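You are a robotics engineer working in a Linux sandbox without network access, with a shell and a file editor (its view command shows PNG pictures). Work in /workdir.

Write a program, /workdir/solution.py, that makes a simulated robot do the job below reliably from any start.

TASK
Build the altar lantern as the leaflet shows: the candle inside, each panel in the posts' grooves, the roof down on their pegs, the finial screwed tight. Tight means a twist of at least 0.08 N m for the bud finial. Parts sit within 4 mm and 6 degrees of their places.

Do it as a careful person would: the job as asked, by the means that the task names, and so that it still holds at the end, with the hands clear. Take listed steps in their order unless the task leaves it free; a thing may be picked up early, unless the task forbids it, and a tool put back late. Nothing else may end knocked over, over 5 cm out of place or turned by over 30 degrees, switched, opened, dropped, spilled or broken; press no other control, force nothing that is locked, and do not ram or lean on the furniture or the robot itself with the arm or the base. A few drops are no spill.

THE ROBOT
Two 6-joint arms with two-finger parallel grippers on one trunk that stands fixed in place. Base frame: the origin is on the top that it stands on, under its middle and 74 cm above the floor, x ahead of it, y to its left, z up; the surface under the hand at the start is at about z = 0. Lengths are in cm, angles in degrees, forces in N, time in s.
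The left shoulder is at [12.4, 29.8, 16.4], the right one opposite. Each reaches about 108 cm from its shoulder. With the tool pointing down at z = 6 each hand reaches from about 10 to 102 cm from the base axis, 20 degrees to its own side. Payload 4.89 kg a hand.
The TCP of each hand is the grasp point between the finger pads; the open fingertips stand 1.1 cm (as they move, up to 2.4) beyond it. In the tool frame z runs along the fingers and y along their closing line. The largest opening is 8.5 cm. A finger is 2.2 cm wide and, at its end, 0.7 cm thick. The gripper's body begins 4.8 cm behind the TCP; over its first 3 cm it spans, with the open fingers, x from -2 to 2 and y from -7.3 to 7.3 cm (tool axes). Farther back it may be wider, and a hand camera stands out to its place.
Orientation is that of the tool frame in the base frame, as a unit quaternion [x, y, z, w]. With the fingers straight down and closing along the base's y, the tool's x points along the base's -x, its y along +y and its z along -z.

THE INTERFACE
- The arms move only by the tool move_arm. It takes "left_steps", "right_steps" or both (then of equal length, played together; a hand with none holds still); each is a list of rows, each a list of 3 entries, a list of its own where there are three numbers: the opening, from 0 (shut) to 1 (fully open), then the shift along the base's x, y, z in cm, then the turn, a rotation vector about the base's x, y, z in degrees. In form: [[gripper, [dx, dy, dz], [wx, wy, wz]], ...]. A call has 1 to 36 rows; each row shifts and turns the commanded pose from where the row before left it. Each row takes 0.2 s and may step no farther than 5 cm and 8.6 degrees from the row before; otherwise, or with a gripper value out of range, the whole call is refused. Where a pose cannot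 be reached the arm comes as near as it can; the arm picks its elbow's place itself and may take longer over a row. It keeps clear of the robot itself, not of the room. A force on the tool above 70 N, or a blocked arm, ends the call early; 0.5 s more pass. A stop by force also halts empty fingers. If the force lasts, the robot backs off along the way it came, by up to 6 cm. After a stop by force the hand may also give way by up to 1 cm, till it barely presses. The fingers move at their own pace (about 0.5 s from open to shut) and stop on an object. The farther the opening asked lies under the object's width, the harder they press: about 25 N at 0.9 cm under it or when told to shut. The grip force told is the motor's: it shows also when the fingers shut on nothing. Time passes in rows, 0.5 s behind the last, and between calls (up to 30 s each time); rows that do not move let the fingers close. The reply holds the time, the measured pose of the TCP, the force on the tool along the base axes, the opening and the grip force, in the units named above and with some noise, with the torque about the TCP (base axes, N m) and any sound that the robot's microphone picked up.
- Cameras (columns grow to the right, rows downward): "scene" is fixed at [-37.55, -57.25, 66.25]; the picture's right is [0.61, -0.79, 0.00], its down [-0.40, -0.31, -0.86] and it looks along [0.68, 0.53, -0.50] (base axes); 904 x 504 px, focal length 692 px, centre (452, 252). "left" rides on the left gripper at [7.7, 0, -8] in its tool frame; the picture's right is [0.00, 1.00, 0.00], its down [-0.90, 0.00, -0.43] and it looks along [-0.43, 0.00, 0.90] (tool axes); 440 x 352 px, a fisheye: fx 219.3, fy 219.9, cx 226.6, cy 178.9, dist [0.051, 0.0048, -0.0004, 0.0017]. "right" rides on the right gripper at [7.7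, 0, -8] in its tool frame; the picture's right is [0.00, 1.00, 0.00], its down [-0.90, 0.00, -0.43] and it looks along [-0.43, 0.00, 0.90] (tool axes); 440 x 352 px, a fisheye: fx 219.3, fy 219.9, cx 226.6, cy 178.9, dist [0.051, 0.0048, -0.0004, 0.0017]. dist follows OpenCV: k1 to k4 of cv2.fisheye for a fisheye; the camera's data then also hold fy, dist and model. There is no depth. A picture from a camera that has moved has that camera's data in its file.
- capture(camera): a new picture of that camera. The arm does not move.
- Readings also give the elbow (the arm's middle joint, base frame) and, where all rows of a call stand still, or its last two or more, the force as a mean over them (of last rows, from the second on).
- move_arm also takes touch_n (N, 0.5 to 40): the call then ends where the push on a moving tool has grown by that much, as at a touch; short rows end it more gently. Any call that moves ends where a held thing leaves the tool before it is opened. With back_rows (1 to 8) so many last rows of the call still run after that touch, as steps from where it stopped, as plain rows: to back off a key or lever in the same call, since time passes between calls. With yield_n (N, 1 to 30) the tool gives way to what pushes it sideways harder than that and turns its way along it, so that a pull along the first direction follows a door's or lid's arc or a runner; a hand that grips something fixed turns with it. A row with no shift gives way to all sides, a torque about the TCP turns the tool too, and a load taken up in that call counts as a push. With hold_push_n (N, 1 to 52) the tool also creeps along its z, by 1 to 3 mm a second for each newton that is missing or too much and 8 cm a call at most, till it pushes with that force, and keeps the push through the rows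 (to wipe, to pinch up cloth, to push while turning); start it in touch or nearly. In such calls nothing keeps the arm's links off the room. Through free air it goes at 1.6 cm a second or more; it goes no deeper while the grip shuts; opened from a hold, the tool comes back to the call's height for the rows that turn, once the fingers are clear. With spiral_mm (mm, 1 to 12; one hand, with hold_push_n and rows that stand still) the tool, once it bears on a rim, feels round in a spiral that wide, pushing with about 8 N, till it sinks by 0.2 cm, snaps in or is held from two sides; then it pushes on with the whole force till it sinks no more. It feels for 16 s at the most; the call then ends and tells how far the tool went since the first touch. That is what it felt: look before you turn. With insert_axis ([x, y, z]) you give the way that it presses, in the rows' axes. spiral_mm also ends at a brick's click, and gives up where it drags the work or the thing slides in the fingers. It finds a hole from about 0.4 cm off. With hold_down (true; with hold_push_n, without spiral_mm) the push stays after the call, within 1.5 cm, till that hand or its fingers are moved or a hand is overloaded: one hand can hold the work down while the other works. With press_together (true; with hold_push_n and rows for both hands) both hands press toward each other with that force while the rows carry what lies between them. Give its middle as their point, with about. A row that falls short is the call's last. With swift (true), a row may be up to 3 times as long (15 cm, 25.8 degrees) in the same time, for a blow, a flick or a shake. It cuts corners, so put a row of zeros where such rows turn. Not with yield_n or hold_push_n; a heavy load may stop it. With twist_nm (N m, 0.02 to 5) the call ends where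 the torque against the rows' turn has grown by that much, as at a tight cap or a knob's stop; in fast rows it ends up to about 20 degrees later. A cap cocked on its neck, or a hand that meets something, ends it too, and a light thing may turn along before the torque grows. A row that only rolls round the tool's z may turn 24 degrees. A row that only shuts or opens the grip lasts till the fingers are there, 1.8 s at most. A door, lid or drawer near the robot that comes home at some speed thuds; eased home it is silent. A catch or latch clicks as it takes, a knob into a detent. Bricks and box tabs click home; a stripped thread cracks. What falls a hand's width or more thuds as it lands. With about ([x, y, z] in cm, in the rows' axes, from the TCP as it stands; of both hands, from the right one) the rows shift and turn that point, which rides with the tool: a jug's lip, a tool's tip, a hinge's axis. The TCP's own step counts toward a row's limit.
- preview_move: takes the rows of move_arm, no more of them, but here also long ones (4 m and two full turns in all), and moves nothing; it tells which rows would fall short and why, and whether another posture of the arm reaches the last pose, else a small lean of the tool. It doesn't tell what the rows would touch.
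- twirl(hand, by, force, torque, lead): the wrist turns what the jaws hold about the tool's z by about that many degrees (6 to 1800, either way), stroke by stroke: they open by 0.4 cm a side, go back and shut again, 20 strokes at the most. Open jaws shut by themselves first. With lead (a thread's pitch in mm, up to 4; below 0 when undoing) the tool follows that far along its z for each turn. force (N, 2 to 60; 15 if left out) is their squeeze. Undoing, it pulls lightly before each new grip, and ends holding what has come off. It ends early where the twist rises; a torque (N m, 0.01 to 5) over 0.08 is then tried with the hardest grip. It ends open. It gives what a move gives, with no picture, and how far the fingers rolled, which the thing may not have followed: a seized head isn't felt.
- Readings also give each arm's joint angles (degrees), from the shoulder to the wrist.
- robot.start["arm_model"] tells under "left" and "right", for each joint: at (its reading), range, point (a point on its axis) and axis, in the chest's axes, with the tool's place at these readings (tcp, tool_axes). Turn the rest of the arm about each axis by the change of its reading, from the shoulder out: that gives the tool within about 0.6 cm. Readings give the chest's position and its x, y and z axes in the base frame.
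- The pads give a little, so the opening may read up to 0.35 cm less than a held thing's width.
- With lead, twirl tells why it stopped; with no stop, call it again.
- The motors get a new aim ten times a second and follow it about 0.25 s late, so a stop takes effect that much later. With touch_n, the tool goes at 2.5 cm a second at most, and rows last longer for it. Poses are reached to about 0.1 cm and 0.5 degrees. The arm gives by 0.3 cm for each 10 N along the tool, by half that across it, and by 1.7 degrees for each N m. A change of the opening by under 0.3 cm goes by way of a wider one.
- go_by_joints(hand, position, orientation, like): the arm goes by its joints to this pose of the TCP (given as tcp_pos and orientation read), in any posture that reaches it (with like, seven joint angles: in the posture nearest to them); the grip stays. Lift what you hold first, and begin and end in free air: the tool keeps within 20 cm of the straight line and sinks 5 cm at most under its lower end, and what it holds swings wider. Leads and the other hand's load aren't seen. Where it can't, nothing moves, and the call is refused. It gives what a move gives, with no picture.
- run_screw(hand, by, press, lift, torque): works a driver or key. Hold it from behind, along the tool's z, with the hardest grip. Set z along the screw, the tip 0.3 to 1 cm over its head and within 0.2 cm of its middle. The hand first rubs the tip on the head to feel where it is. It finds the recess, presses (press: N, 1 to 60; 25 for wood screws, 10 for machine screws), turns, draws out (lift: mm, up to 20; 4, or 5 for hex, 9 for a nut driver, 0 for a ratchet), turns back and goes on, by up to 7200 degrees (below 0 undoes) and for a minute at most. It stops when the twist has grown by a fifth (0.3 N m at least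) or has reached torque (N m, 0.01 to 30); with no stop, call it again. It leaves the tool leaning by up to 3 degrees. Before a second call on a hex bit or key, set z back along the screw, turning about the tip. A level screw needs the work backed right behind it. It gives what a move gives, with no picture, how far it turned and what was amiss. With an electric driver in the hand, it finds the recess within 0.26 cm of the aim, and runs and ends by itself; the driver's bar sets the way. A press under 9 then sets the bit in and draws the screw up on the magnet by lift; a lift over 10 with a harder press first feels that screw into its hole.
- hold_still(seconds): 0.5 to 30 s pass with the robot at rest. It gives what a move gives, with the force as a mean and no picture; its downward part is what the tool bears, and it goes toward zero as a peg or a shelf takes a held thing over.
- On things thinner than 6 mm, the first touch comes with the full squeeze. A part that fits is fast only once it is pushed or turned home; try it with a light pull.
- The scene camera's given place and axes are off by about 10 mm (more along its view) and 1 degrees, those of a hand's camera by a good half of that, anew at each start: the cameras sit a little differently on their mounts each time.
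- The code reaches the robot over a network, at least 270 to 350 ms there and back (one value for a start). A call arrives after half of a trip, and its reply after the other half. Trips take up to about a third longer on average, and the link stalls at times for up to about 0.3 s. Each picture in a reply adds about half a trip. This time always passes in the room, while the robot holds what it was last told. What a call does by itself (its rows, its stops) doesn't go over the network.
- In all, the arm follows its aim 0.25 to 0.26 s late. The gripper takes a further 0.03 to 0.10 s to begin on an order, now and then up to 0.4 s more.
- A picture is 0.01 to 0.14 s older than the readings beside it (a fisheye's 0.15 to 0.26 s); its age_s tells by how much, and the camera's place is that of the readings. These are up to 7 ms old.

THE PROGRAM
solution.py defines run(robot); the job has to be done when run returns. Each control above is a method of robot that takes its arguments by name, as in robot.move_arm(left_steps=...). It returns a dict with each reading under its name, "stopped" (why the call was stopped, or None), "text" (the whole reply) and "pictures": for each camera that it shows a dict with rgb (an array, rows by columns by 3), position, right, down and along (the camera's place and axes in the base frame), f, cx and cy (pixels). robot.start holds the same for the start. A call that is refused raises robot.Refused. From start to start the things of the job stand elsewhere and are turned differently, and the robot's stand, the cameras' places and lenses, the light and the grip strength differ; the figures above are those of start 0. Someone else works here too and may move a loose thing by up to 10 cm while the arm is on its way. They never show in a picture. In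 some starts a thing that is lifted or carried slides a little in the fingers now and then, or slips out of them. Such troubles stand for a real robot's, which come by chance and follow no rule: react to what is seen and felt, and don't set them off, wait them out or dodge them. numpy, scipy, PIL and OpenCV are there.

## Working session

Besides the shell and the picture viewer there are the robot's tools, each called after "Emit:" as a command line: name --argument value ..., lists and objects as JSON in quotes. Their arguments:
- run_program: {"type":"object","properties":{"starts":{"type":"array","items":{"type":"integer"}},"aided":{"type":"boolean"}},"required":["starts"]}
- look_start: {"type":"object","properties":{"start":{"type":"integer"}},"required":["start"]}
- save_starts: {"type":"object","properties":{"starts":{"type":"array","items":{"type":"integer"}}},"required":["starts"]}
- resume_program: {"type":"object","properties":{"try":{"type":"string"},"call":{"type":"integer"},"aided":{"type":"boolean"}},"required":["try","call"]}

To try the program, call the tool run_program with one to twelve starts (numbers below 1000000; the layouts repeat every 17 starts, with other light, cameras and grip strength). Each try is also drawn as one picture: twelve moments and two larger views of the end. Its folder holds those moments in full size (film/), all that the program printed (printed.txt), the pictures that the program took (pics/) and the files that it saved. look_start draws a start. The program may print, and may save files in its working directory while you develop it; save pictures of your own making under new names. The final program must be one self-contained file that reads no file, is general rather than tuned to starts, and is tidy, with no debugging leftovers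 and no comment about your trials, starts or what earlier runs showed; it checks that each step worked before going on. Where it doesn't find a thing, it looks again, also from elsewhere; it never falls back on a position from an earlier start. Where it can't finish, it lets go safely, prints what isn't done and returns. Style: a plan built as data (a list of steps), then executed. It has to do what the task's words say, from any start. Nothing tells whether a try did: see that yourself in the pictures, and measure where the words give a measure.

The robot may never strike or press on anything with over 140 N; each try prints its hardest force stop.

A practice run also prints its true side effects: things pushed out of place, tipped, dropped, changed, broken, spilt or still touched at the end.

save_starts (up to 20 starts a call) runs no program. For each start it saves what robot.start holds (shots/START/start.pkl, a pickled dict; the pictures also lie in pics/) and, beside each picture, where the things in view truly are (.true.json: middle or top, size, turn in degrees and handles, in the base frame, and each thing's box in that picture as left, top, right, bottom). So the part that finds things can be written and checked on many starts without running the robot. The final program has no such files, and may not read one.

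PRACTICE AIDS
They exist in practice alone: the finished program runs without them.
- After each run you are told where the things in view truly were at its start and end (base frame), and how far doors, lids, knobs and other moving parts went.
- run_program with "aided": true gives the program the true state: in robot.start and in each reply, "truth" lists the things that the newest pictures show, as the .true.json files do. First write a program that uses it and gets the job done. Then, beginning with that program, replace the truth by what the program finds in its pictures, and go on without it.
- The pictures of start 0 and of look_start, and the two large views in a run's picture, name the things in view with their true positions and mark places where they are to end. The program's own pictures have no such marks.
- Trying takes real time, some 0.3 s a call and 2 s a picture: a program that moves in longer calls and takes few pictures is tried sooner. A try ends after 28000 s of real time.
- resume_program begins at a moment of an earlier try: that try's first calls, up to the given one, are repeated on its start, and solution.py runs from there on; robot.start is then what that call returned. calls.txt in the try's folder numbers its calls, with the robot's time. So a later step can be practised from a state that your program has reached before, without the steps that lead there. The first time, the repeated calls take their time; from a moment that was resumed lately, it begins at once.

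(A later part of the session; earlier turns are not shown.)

```bash
cd /workdir; ls runs/044_start1022 runs/044_start1022/film; tail -n 45 runs/044_start1022/calls.txt | cut -c1-220; cat summ.py
```

```text
runs/044_start1022:
calls.txt
film
film.png
pics
printed.txt
solution.py

runs/044_start1022/film:
00_0s.png
01_51s.png
02_91s.png
03_144s.png
04_214s.png
05_299s.png
06_412s.png
07_575s.png
08_787s.png
09_922s.png
10_1086s.png
11_1239s.png
568 1020.2 s capture
569 1022.0 s move_arm
570 1023.4 s move_arm
571 1024.9 s move_arm
572 1026.5 s move_arm
573 1027.8 s move_arm
574 1029.1 s move_arm
575 1030.4 s move_arm
576 1033.2 s move_arm
577 1034.7 s move_arm
578 1037.0 s move_arm
579 1037.3 s capture
580 1038.1 s preview_move
581 1040.0 s move_arm
582 1040.5 s capture
583 1042.0 s move_arm
584 1043.3 s move_arm
585 1044.5 s move_arm
586 1045.8 s move_arm
587 1047.1 s move_arm
588 1049.4 s move_arm
589 1050.6 s move_arm
590 1051.9 s move_arm
591 1053.2 s move_arm
592 1054.4 s move_arm
593 1055.7 s move_arm
594 1057.0 s move_arm
595 1058.3 s move_arm
596 1086.4 s twirl
597 1113.9 s twirl
598 1115.2 s move_arm
599 1116.5 s move_arm
600 1117.7 s move_arm
601 1145.4 s twirl
602 1146.6 s move_arm
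603 1147.9 s move_arm
604 1149.1 s move_arm
605 1150.4 s move_arm
606 1151.6 s move_arm
607 1179.1 s twirl
608 1206.6 s twirl
609 1233.4 s twirl
610 1234.7 s move_arm
611 1236.9 s move_arm
612 1239.1 s move_arm
import sys, glob, re
for pat in sys.argv[1:]:
  for d in sorted(glob.glob(f'runs/{pat}*')):
    L=open(d+'/log.txt').read().split('\n'); out=[]; cur=None; cpu=''
    for l in L:
        if l.startswith('STEP'): cur=[l[5:].split(' cpu')[0].replace('panel ','L').replace('post ','P'),0,0,'']; out.append(cur); cpu=l.split('cpu')[-1]
        elif cur is None: continue
        elif l.startswith('approach') or l.startswith('upright'): cur[3]=l.split()[1][0]
        elif l.startswith('PROBE'): cur[1]+=1
        elif l.startswith('PUSHED'): cur[2]+=1
        elif l.startswith('find') : cur[0]+='?'
        elif l.startswith('TROUBLE') : cur[0]+='!'
        elif l.startswith('CRASH') : cur[0]+='CRASH'
    print(d[5:], ' '.join(f"{n}{a}" + (f"({p},{q})" if p>1 or q else '') for n,p,q,a in out), 'cpu', cpu)
```

```bash
cd /workdir; python3 - <<'E'
import cv2,glob,numpy as np
fs=sorted(glob.glob('runs/044_start1020/pics/*.png'))[-24:]
T=[]
for f in fs:
    im=cv2.resize(cv2.imread(f),(330,264)); cv2.putText(im,f.split('/')[-1],(8,20),0,0.55,(0,255,255),2); T.append(im)
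cv2.imwrite('view/c.png',np.vstack([np.hstack(T[i:i+6]) for i in range(0,24,6)]))
E
```

```text
(no output)
```

View /workdir/runs/044_start1022/film.png

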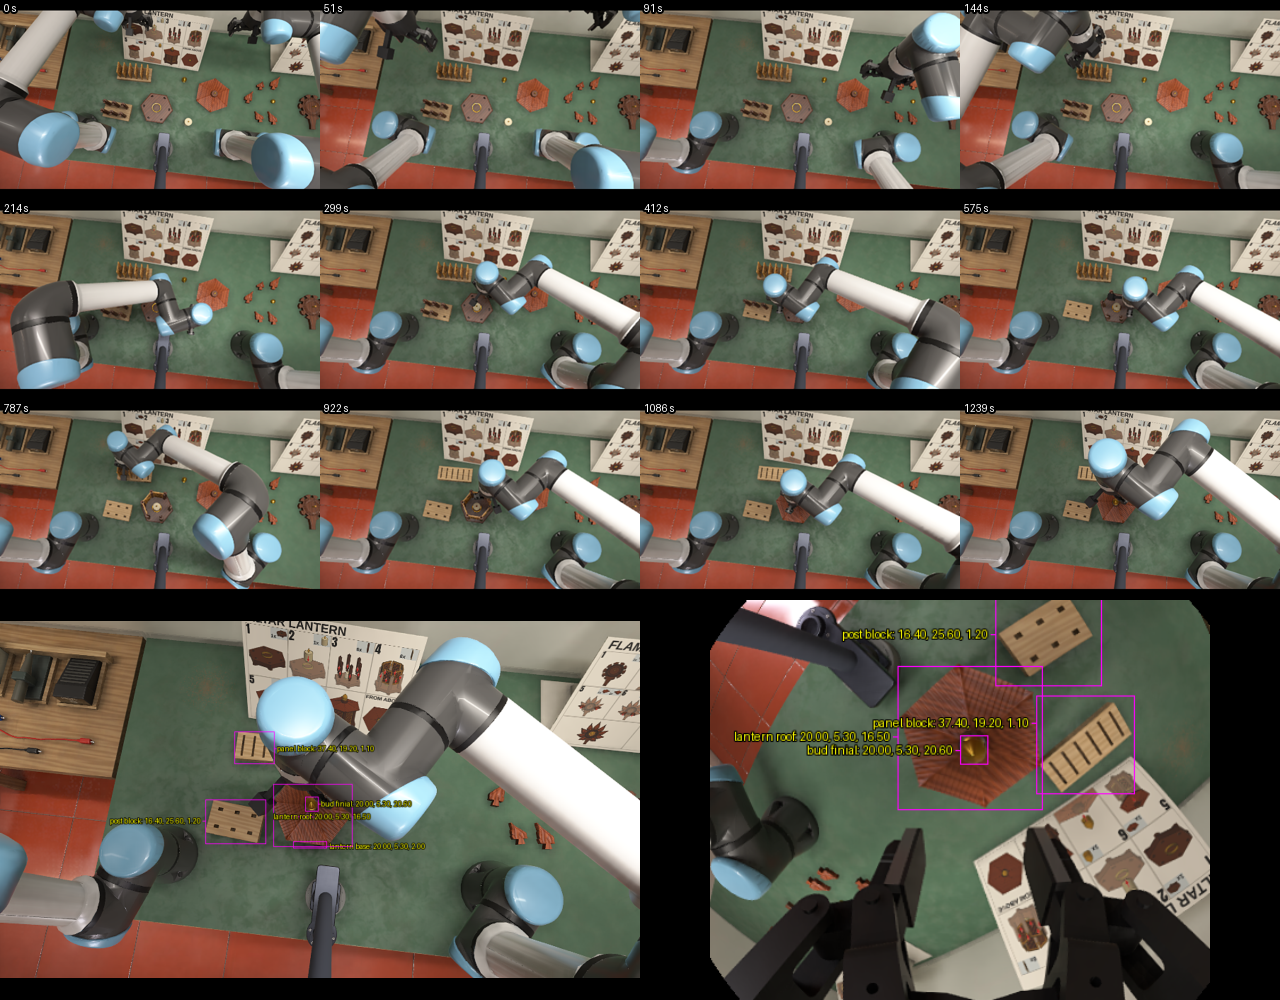

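View /workdir/view/c.png

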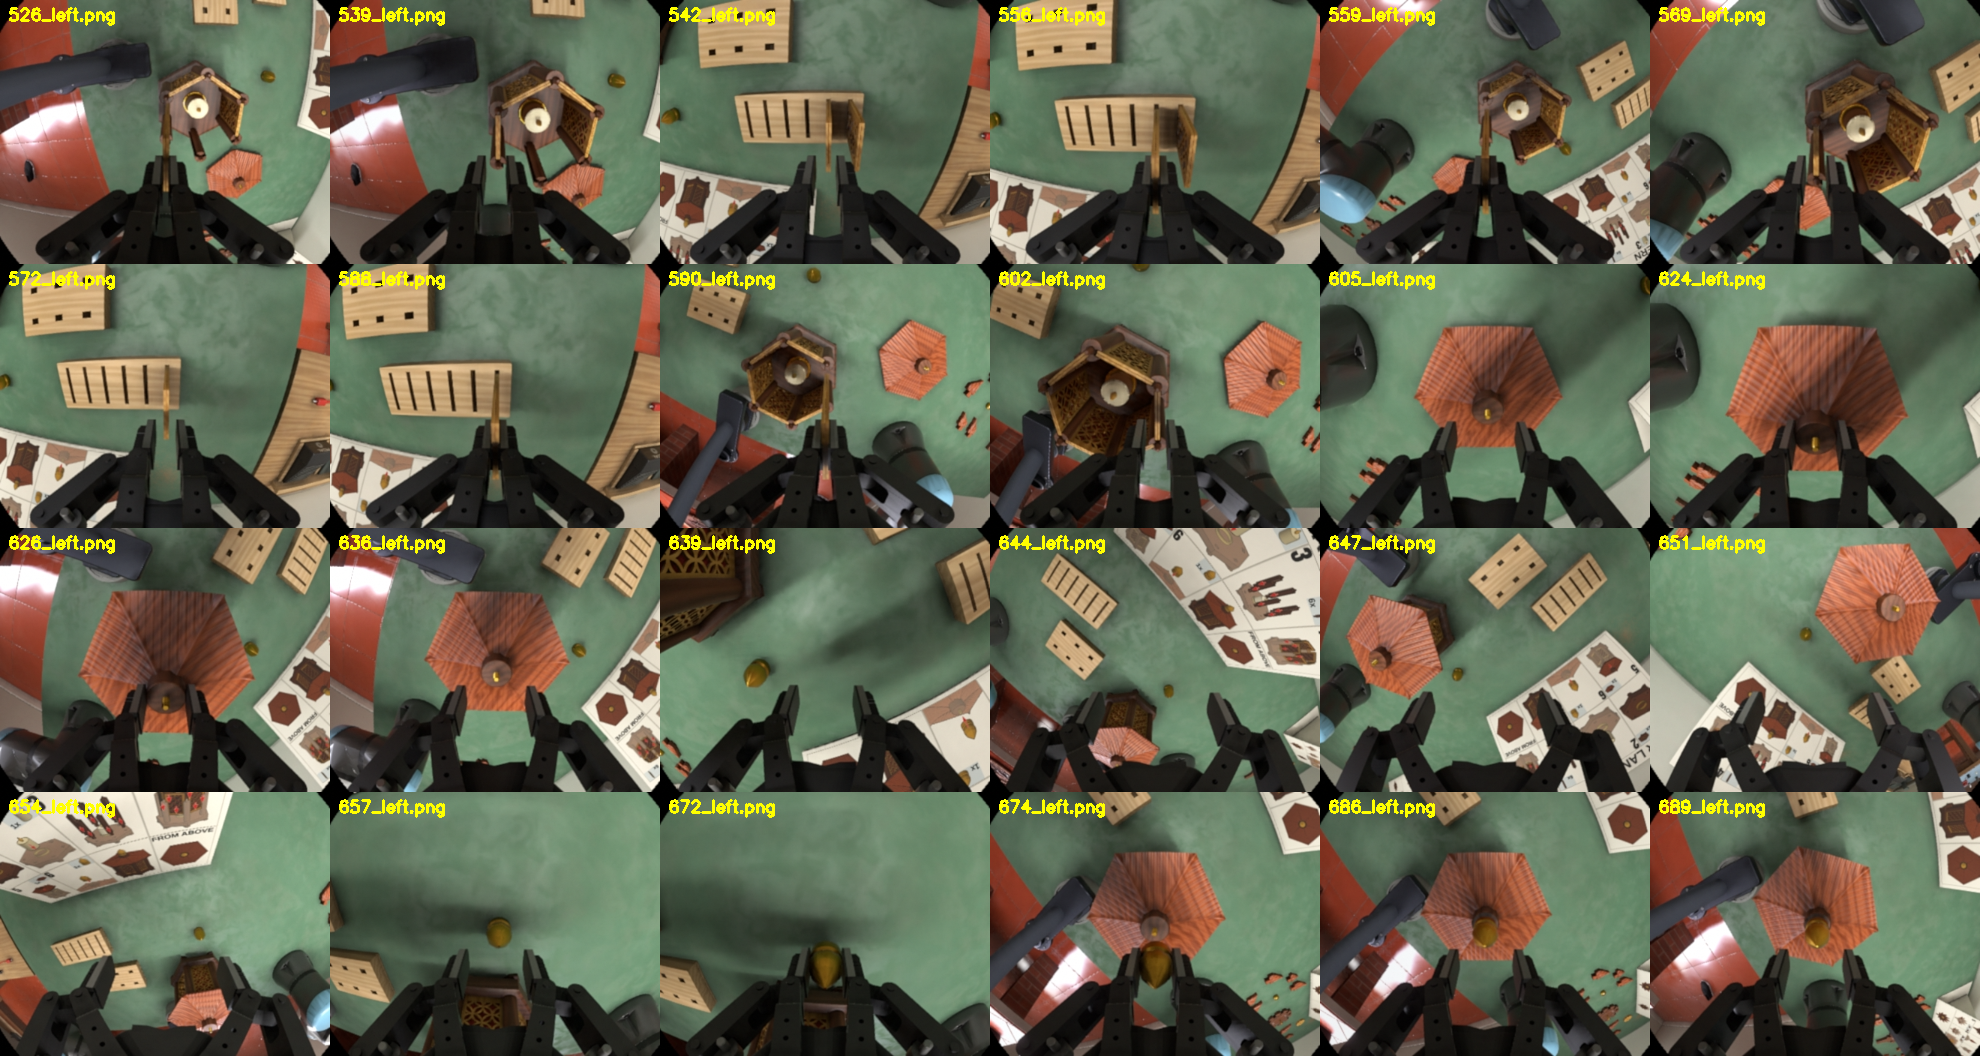

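```bash
cd /workdir; python3 - <<'E'
import cv2,glob,numpy as np
fs=sorted(glob.glob('runs/044_start1020/pics/*.png'))[:-24]
print(len(fs))
T=[]
for f in fs:
    im=cv2.resize(cv2.imread(f),(280,224)); cv2.putText(im,f.split('/')[-1],(6,18),0,0.5,(0,255,255),2); T.append(im)
T+= [T[0]*0]*(-len(T)%42)
for k,name in enumerate('de'):
    S=T[42*k:42*k+42]
    cv2.imwrite(f'view/{name}.png',np.vstack([np.hstack(S[i:i+7]) for i in range(0,42,7)]))
E
for r in runs/043_start*; do echo "$r calls=$(wc -l < $r/calls.txt) pics=$(ls $r/pics/*.png | wc -l) printed=$(wc -c < $r/printed.txt)"; done
```

```text
83
runs/043_start1000 calls=546 pics=94 printed=0
runs/043_start1001 calls=613 pics=99 printed=0
runs/043_start1002 calls=569 pics=94 printed=0
runs/043_start1003 calls=595 pics=94 printed=0
runs/043_start1004 calls=986 pics=151 printed=174
runs/043_start1006 calls=550 pics=93 printed=0
runs/043_start1007 calls=558 pics=94 printed=0
runs/043_start1008 calls=538 pics=94 printed=0
runs/043_start1009 calls=614 pics=95 printed=0
runs/043_start1010 calls=582 pics=94 printed=0
runs/043_start1011 calls=543 pics=94 printed=0
```

View /workdir/view/d.png

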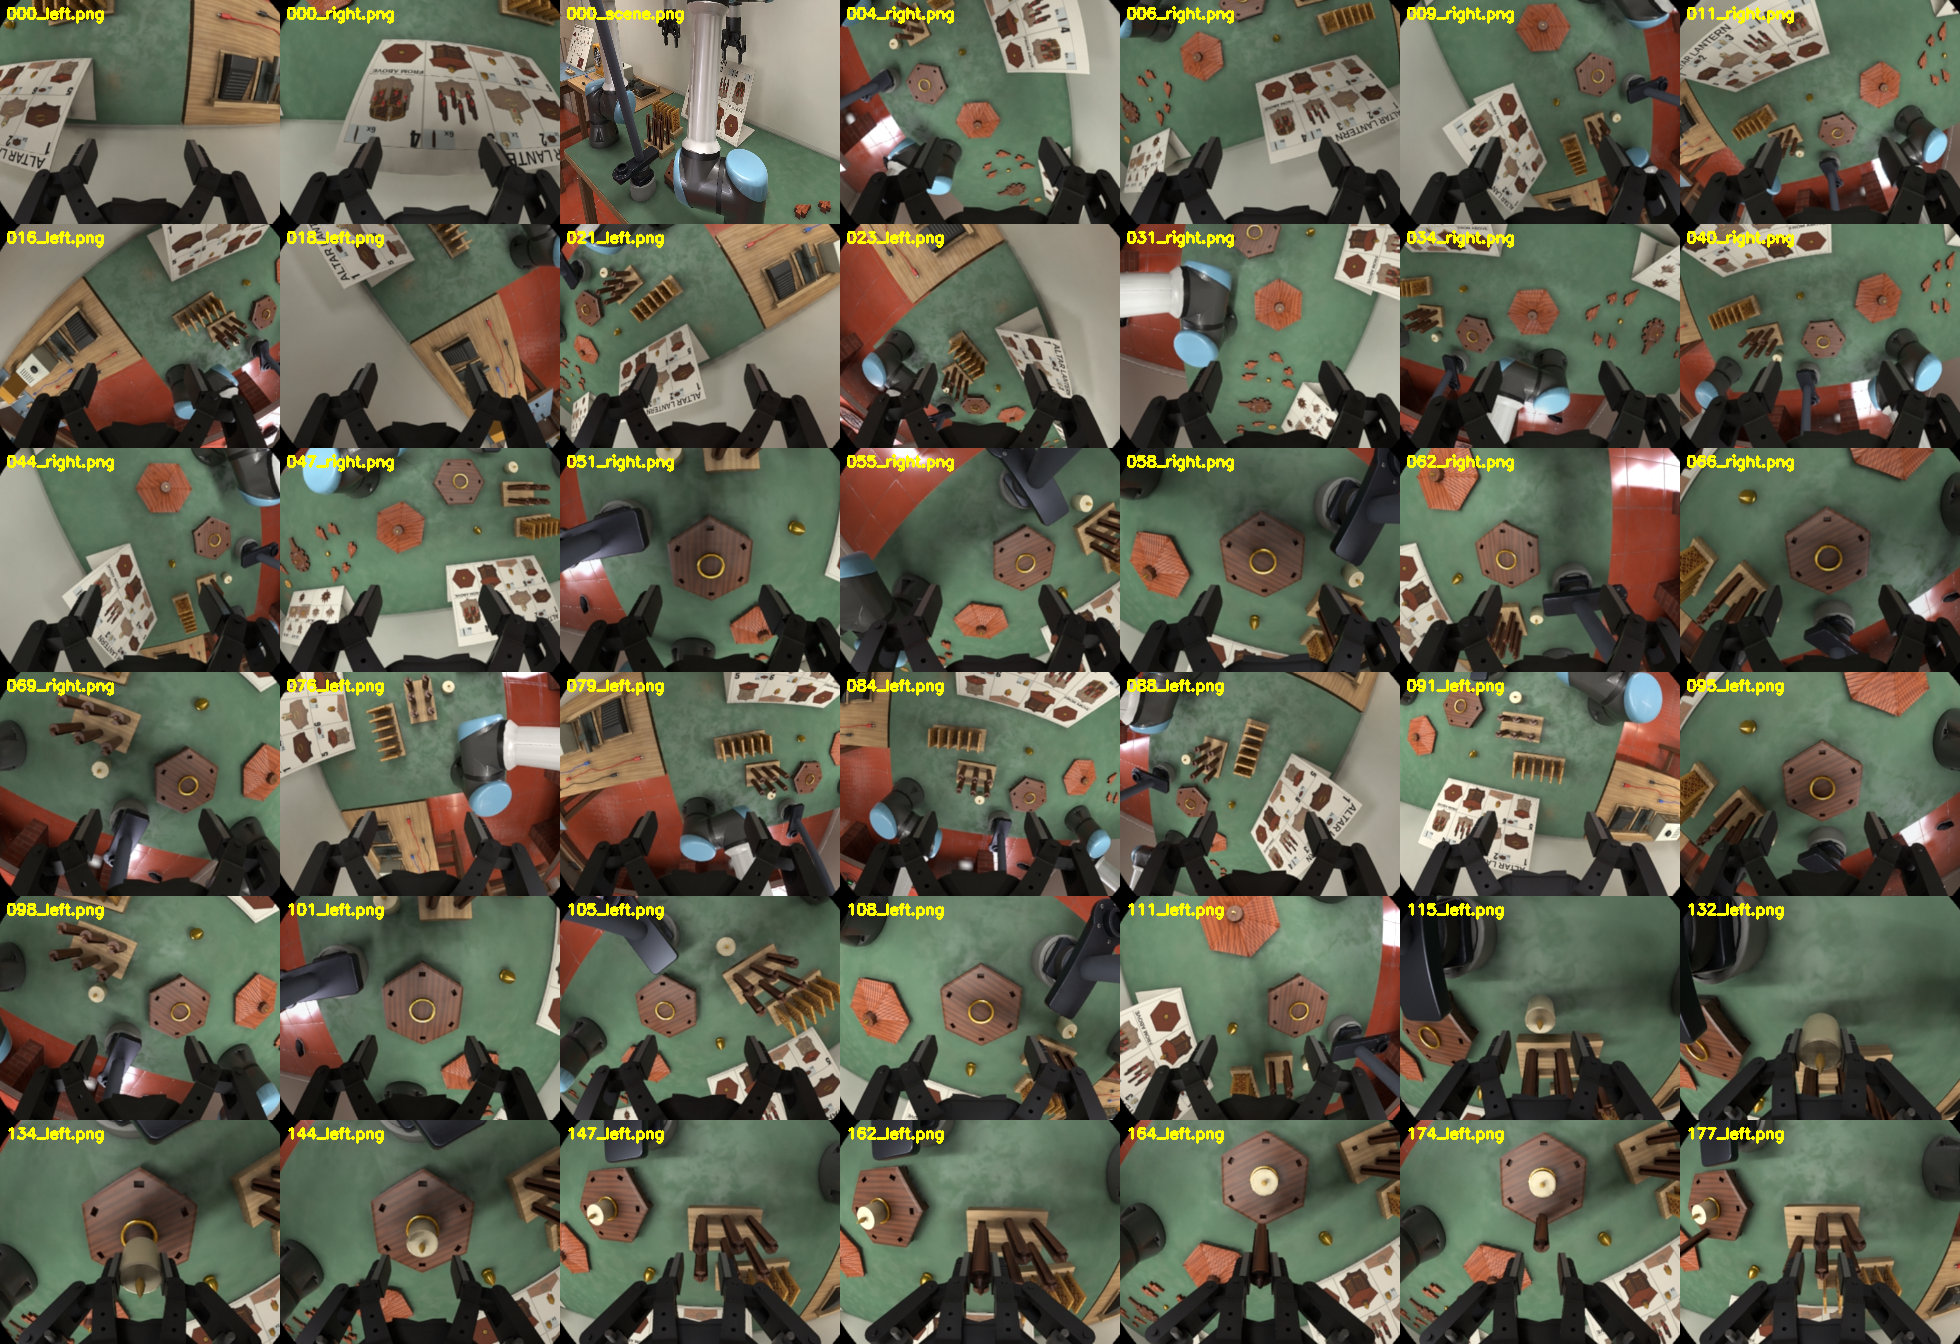

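View /workdir/view/e.png

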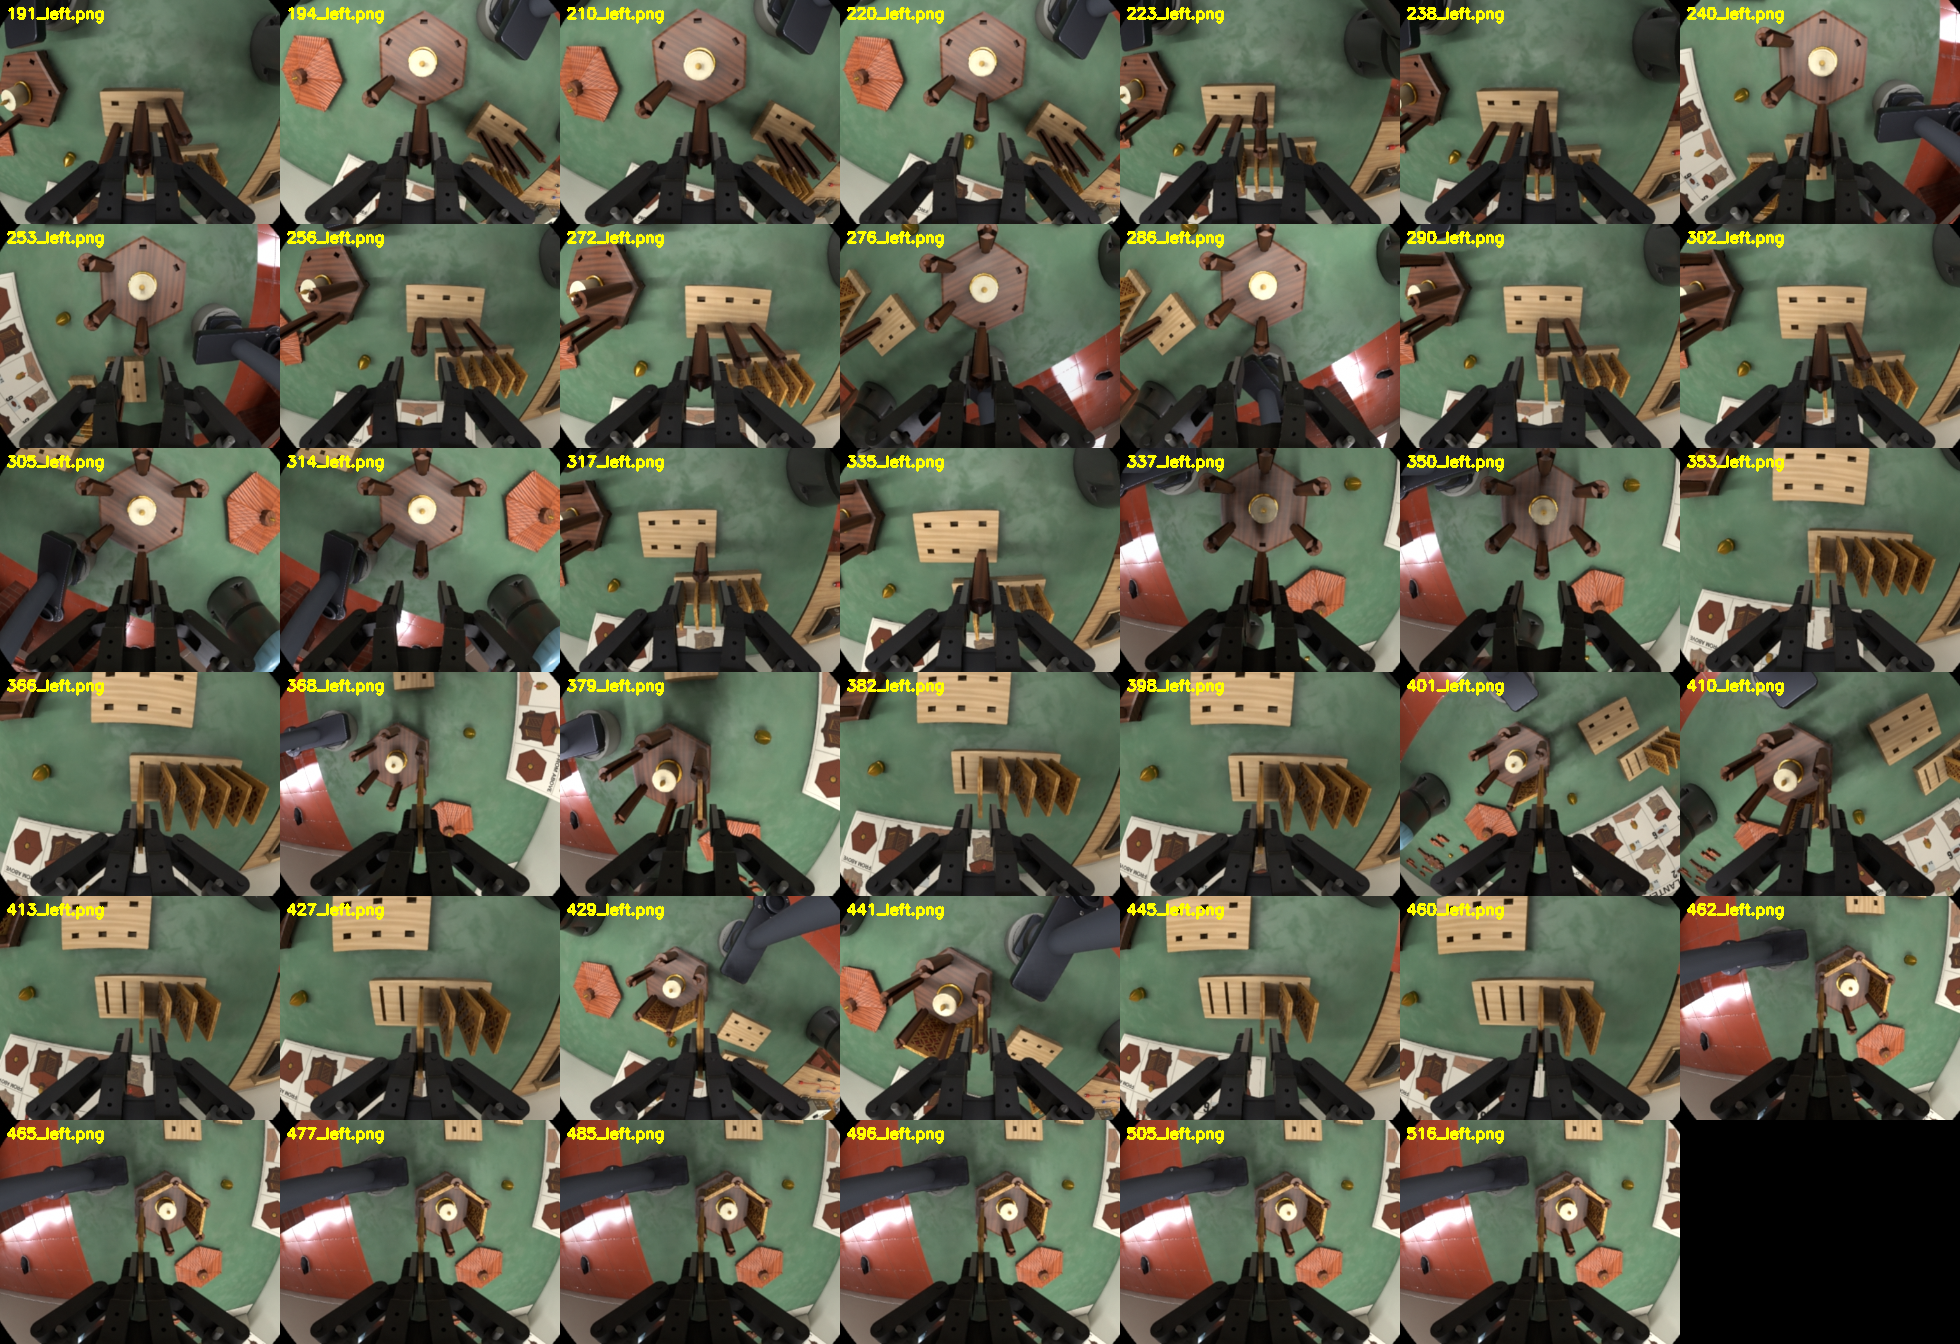

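```bash
cd /workdir; python3 - <<'E'
import cv2,glob,numpy as np
r='runs/044_start1020/pics/'
T=[]
for n in ['427','429','460','462','465','477','516','526','556','559']:
    im=cv2.imread(r+n+'_left.png')[110:300,165:285]
    im=cv2.resize(im,None,fx=3.2,fy=3.2,interpolation=cv2.INTER_CUBIC)
    im=np.clip(255*(im/255.)**0.65,0,255).astype(np.uint8)
    cv2.putText(im,n,(6,22),0,0.8,(0,255,255),2); T.append(im)
cv2.imwrite('view/f.png',np.vstack([np.hstack(T[:5]),np.hstack(T[5:])]))
E
grep -n "^def \|^class \|    def " solution.py | sed -n 1,200p
```

```text
19:def wrap(angle, period=360.0):
23:def heading(angle):
29:def bearing(v):
33:def unit(v):
37:def frame(place=(0, 0, 0), turn=(0, 0, 0)):
45:def upright(x, y, z=0.0, yaw=0.0):
49:def apply(T, points):
53:def turn_between(T_from, T_to):
58:def tool_pose(place, yaw, pitch=0.0):
63:def tool_frames(poses):
77:def pose_of(T):
83:def raised(pose, dz):
87:def chain(a, b, radius, count):
95:class Obstacles:
98:    def __init__(self, columns, spheres):
102:    def gap(self, spheres):
119:def fingertip(opening):
124:def hand_spheres(opening):
133:class Trouble(Exception):
137:class Slipped(Trouble):
141:class Cramped(Trouble):
145:class Arm:
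150:    def __init__(self, robot, side):
160:    def read(self, reply):
168:    def tool(self):
172:    def pose(self):
175:    def swing(self, poses):
182:    def in_plane(self, swing, out, z, roll=0.0):
187:    def unwound(self, pose):
194:    def shape(self, poses, opening, load):
224:    def spheres(self, pose):
227:    def gaps(self, poses, obstacles, opening, load, floor=0.0):
240:    def clearance(self, poses, *scene):
243:    def leg(self, start, goal, curved=False):
257:    def route(self, start, goal, *scene):
279:    def refuses(self, *ways):
288:    def send(self, rows, **options):
308:    def follow(self, poses):
323:    def unfold(self):
335:    def glide(self, goal, point=ORIGIN):
351:    def lower(self, distance, step, touch):
356:    def rise(self, distance, step=0.6):
360:    def push(self, force, rows, twist=0.0, point=ORIGIN):
366:    def twirl(self, angle, torque, pitch):
372:    def set_grip(self, opening):
379:def polygon(corners):
383:def segment(first, last, inner):
388:def rectangle(length, width):
392:class Solid:
395:    def __init__(self, paint, outline, levels, at=np.eye(4), weight=1.0, fewest=4):
457:def finger_solids(opening):
466:class Part:
469:    def __init__(self, kind, local, carrier=None, solids=None):
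474:    def pose(self):
478:    def root(self):
482:    def corners(self):
486:    def middle(self):
490:    def astray(self):
495:    def lies(self):
498:    def rides_on(self, other):
501:    def hand_over(self, carrier):
506:def outline(parts, cell=1.0):
513:def columns_of(parts):
536:def cast(eye, rays, parts):
558:def leeway(points, way, parts):
564:class View:
567:    def __init__(self, picture, tool, mount, opening, arms):
580:    def pose(self):
583:    def project(self, points):
590:    def shows(self, pixels, margin=3):
594:    def sample(self, image, pixels):
598:    def rays(self, pixels):
605:    def clear(self, pixels):
614:    def behind_arms(self, points):
622:class Edges:
627:    def __init__(self, view, parts, scene, reach):
675:    def poses(self):
678:    def points(self):
682:    def shifts(self):
686:    def support(self, shifts):
692:    def lock(self, shifts):
702:    def agreement(self):
707:class Play:
710:    def __init__(self, *entries):
716:    def set(self, amounts):
723:    def slopes(self, edges):
731:    def hunt(self, edges):
745:    def solve(self, edges, widths):
758:def refine(views, parts, scene, play, rounds=2):
769:def track(views, parts, scene, play):
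777:def tones(rgb):
783:def nearness(seen, tone, yellow=0.14):
788:def likeness(rgb, paint, blur=0.7):
796:class Survey:
799:    def __init__(self, views, cell):
804:    def sight(self, z):
812:    def slice(self, z, paint):
823:    def candidates(self, parts, levels, yaws, taken):
857:    def mean_under(values, mask):
861:    def footprint(self, columns):
865:    def clutter(self, known, feet):
884:class Traces:
887:    def __init__(self, views, paint, scene, clutter):
905:    def at(self, points):
913:    def peaks(self, cells):
928:    def merits(self, part, turns, places):
938:    def fill(self, part, peak):
968:def stations(side):
973:def level_play(thing, shift, turn, rise=0, tilt=0):
979:class Bench:
982:    def __init__(self, robot):
994:    def other(self, arm):
997:    def group(self, root):
1000:    def scene(self, *left_out):
1004:    def columns(self, *left_out):
1009:    def surroundings(self, arm, *left_out):
1013:    def sweep(self, arm, swing):
1020:    def parking(self, arm):
1023:    def make_way(self, arm):
1032:    def way(self, arm, goal):
1040:    def travel(self, arm, goal):
1046:    def withdraw(self):
1056:    def look(self, arm):
1071:    def look_at(self, arm, target, distance, yaws, aside=0.0):
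1081:    def look_round(self, arm, stations, distance):
1087:    def sight(self, view, thing):
1095:    def fit(self, thing, views, *play):
1103:    def candidates(self, survey, thing):
1108:    def sketch(self, views):
1117:    def find(self, views):
1131:    def map_clutter(self, views):
1138:    def set_camera(self, arm):
1161:    def calibrate(self, arm):
1174:    def explore(self):
1204:def place_of(seat, spin=0):
1208:def turned(part, pose, turn):
1213:def settled(part, pose, scene=()):
1220:def lookalikes(part, pose, scene):
1232:def levelled(part):
1242:def at_rest(part, scene):
1249:class Finder(Bench):
1252:    def __init__(self, robot):
1257:    def seat_of(self, part):
1261:    def lose(self, part):
1265:    def vacant(self, part, pose):
1270:    def fallen(self, part, views):
1285:    def find_flame(self, candle, views):
1294:    def locate(self, part, views, least):
1314:    def peer(self, stations, distance):
1322:    def search(self, thing):
1342:    def find_roll(self, post):
1355:    def take_stock(self):
1401:def grip_frame(how, turn, pitch):
1405:def undersides(part):
1415:def holds(part):
1435:def deepened(how, tool, places, scene):
1442:def standoff(part, grasp):
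1448:def load_of(part, in_hand):
1454:class Builder(Finder):
1461:    def grasps(self, part, seat):
1480:            def room(pose, near, opening):
1498:    def approach(self, part, seat):
1521:    def shown(self, view, part, local):
1529:    def turn_about(self, view, part):
1538:    def come_to(self, part, seat):
1555:    def sight_held(self, view, part, grasp):
1576:    def reach_down(self, part, grasp):
1585:    def take(self, part, grasp):
1597:    def lift(self, part, grasp):
1603:    def seat_pose(self, part, seat, grasp):
1607:    def feel_in(self, part, grasp, seated, entry):
1611:        def height():
1631:    def insert(self, part, seat, grasp):
1651:    def release(self, part, grasp, seat):
1662:    def put_back(self, part, grasp, origin):
1674:    def move(self, part, seat):
1691:    def inspect(self, part):
1700:    def effort(self, part, seat):
1708:    def clear_spots(self, part):
1719:    def detour(self, part, spot, seat):
1725:    def escapes(self, part):
1740:    def drag(self, part):
1760:    def rescue(self, part, seat):
1777:    def mount(self, part, seat):
1793:    def approach_upright(self, part):
1811:    def screw(self, part, seat):
1832:    def perform(self, step):
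1863:def run(robot):
```

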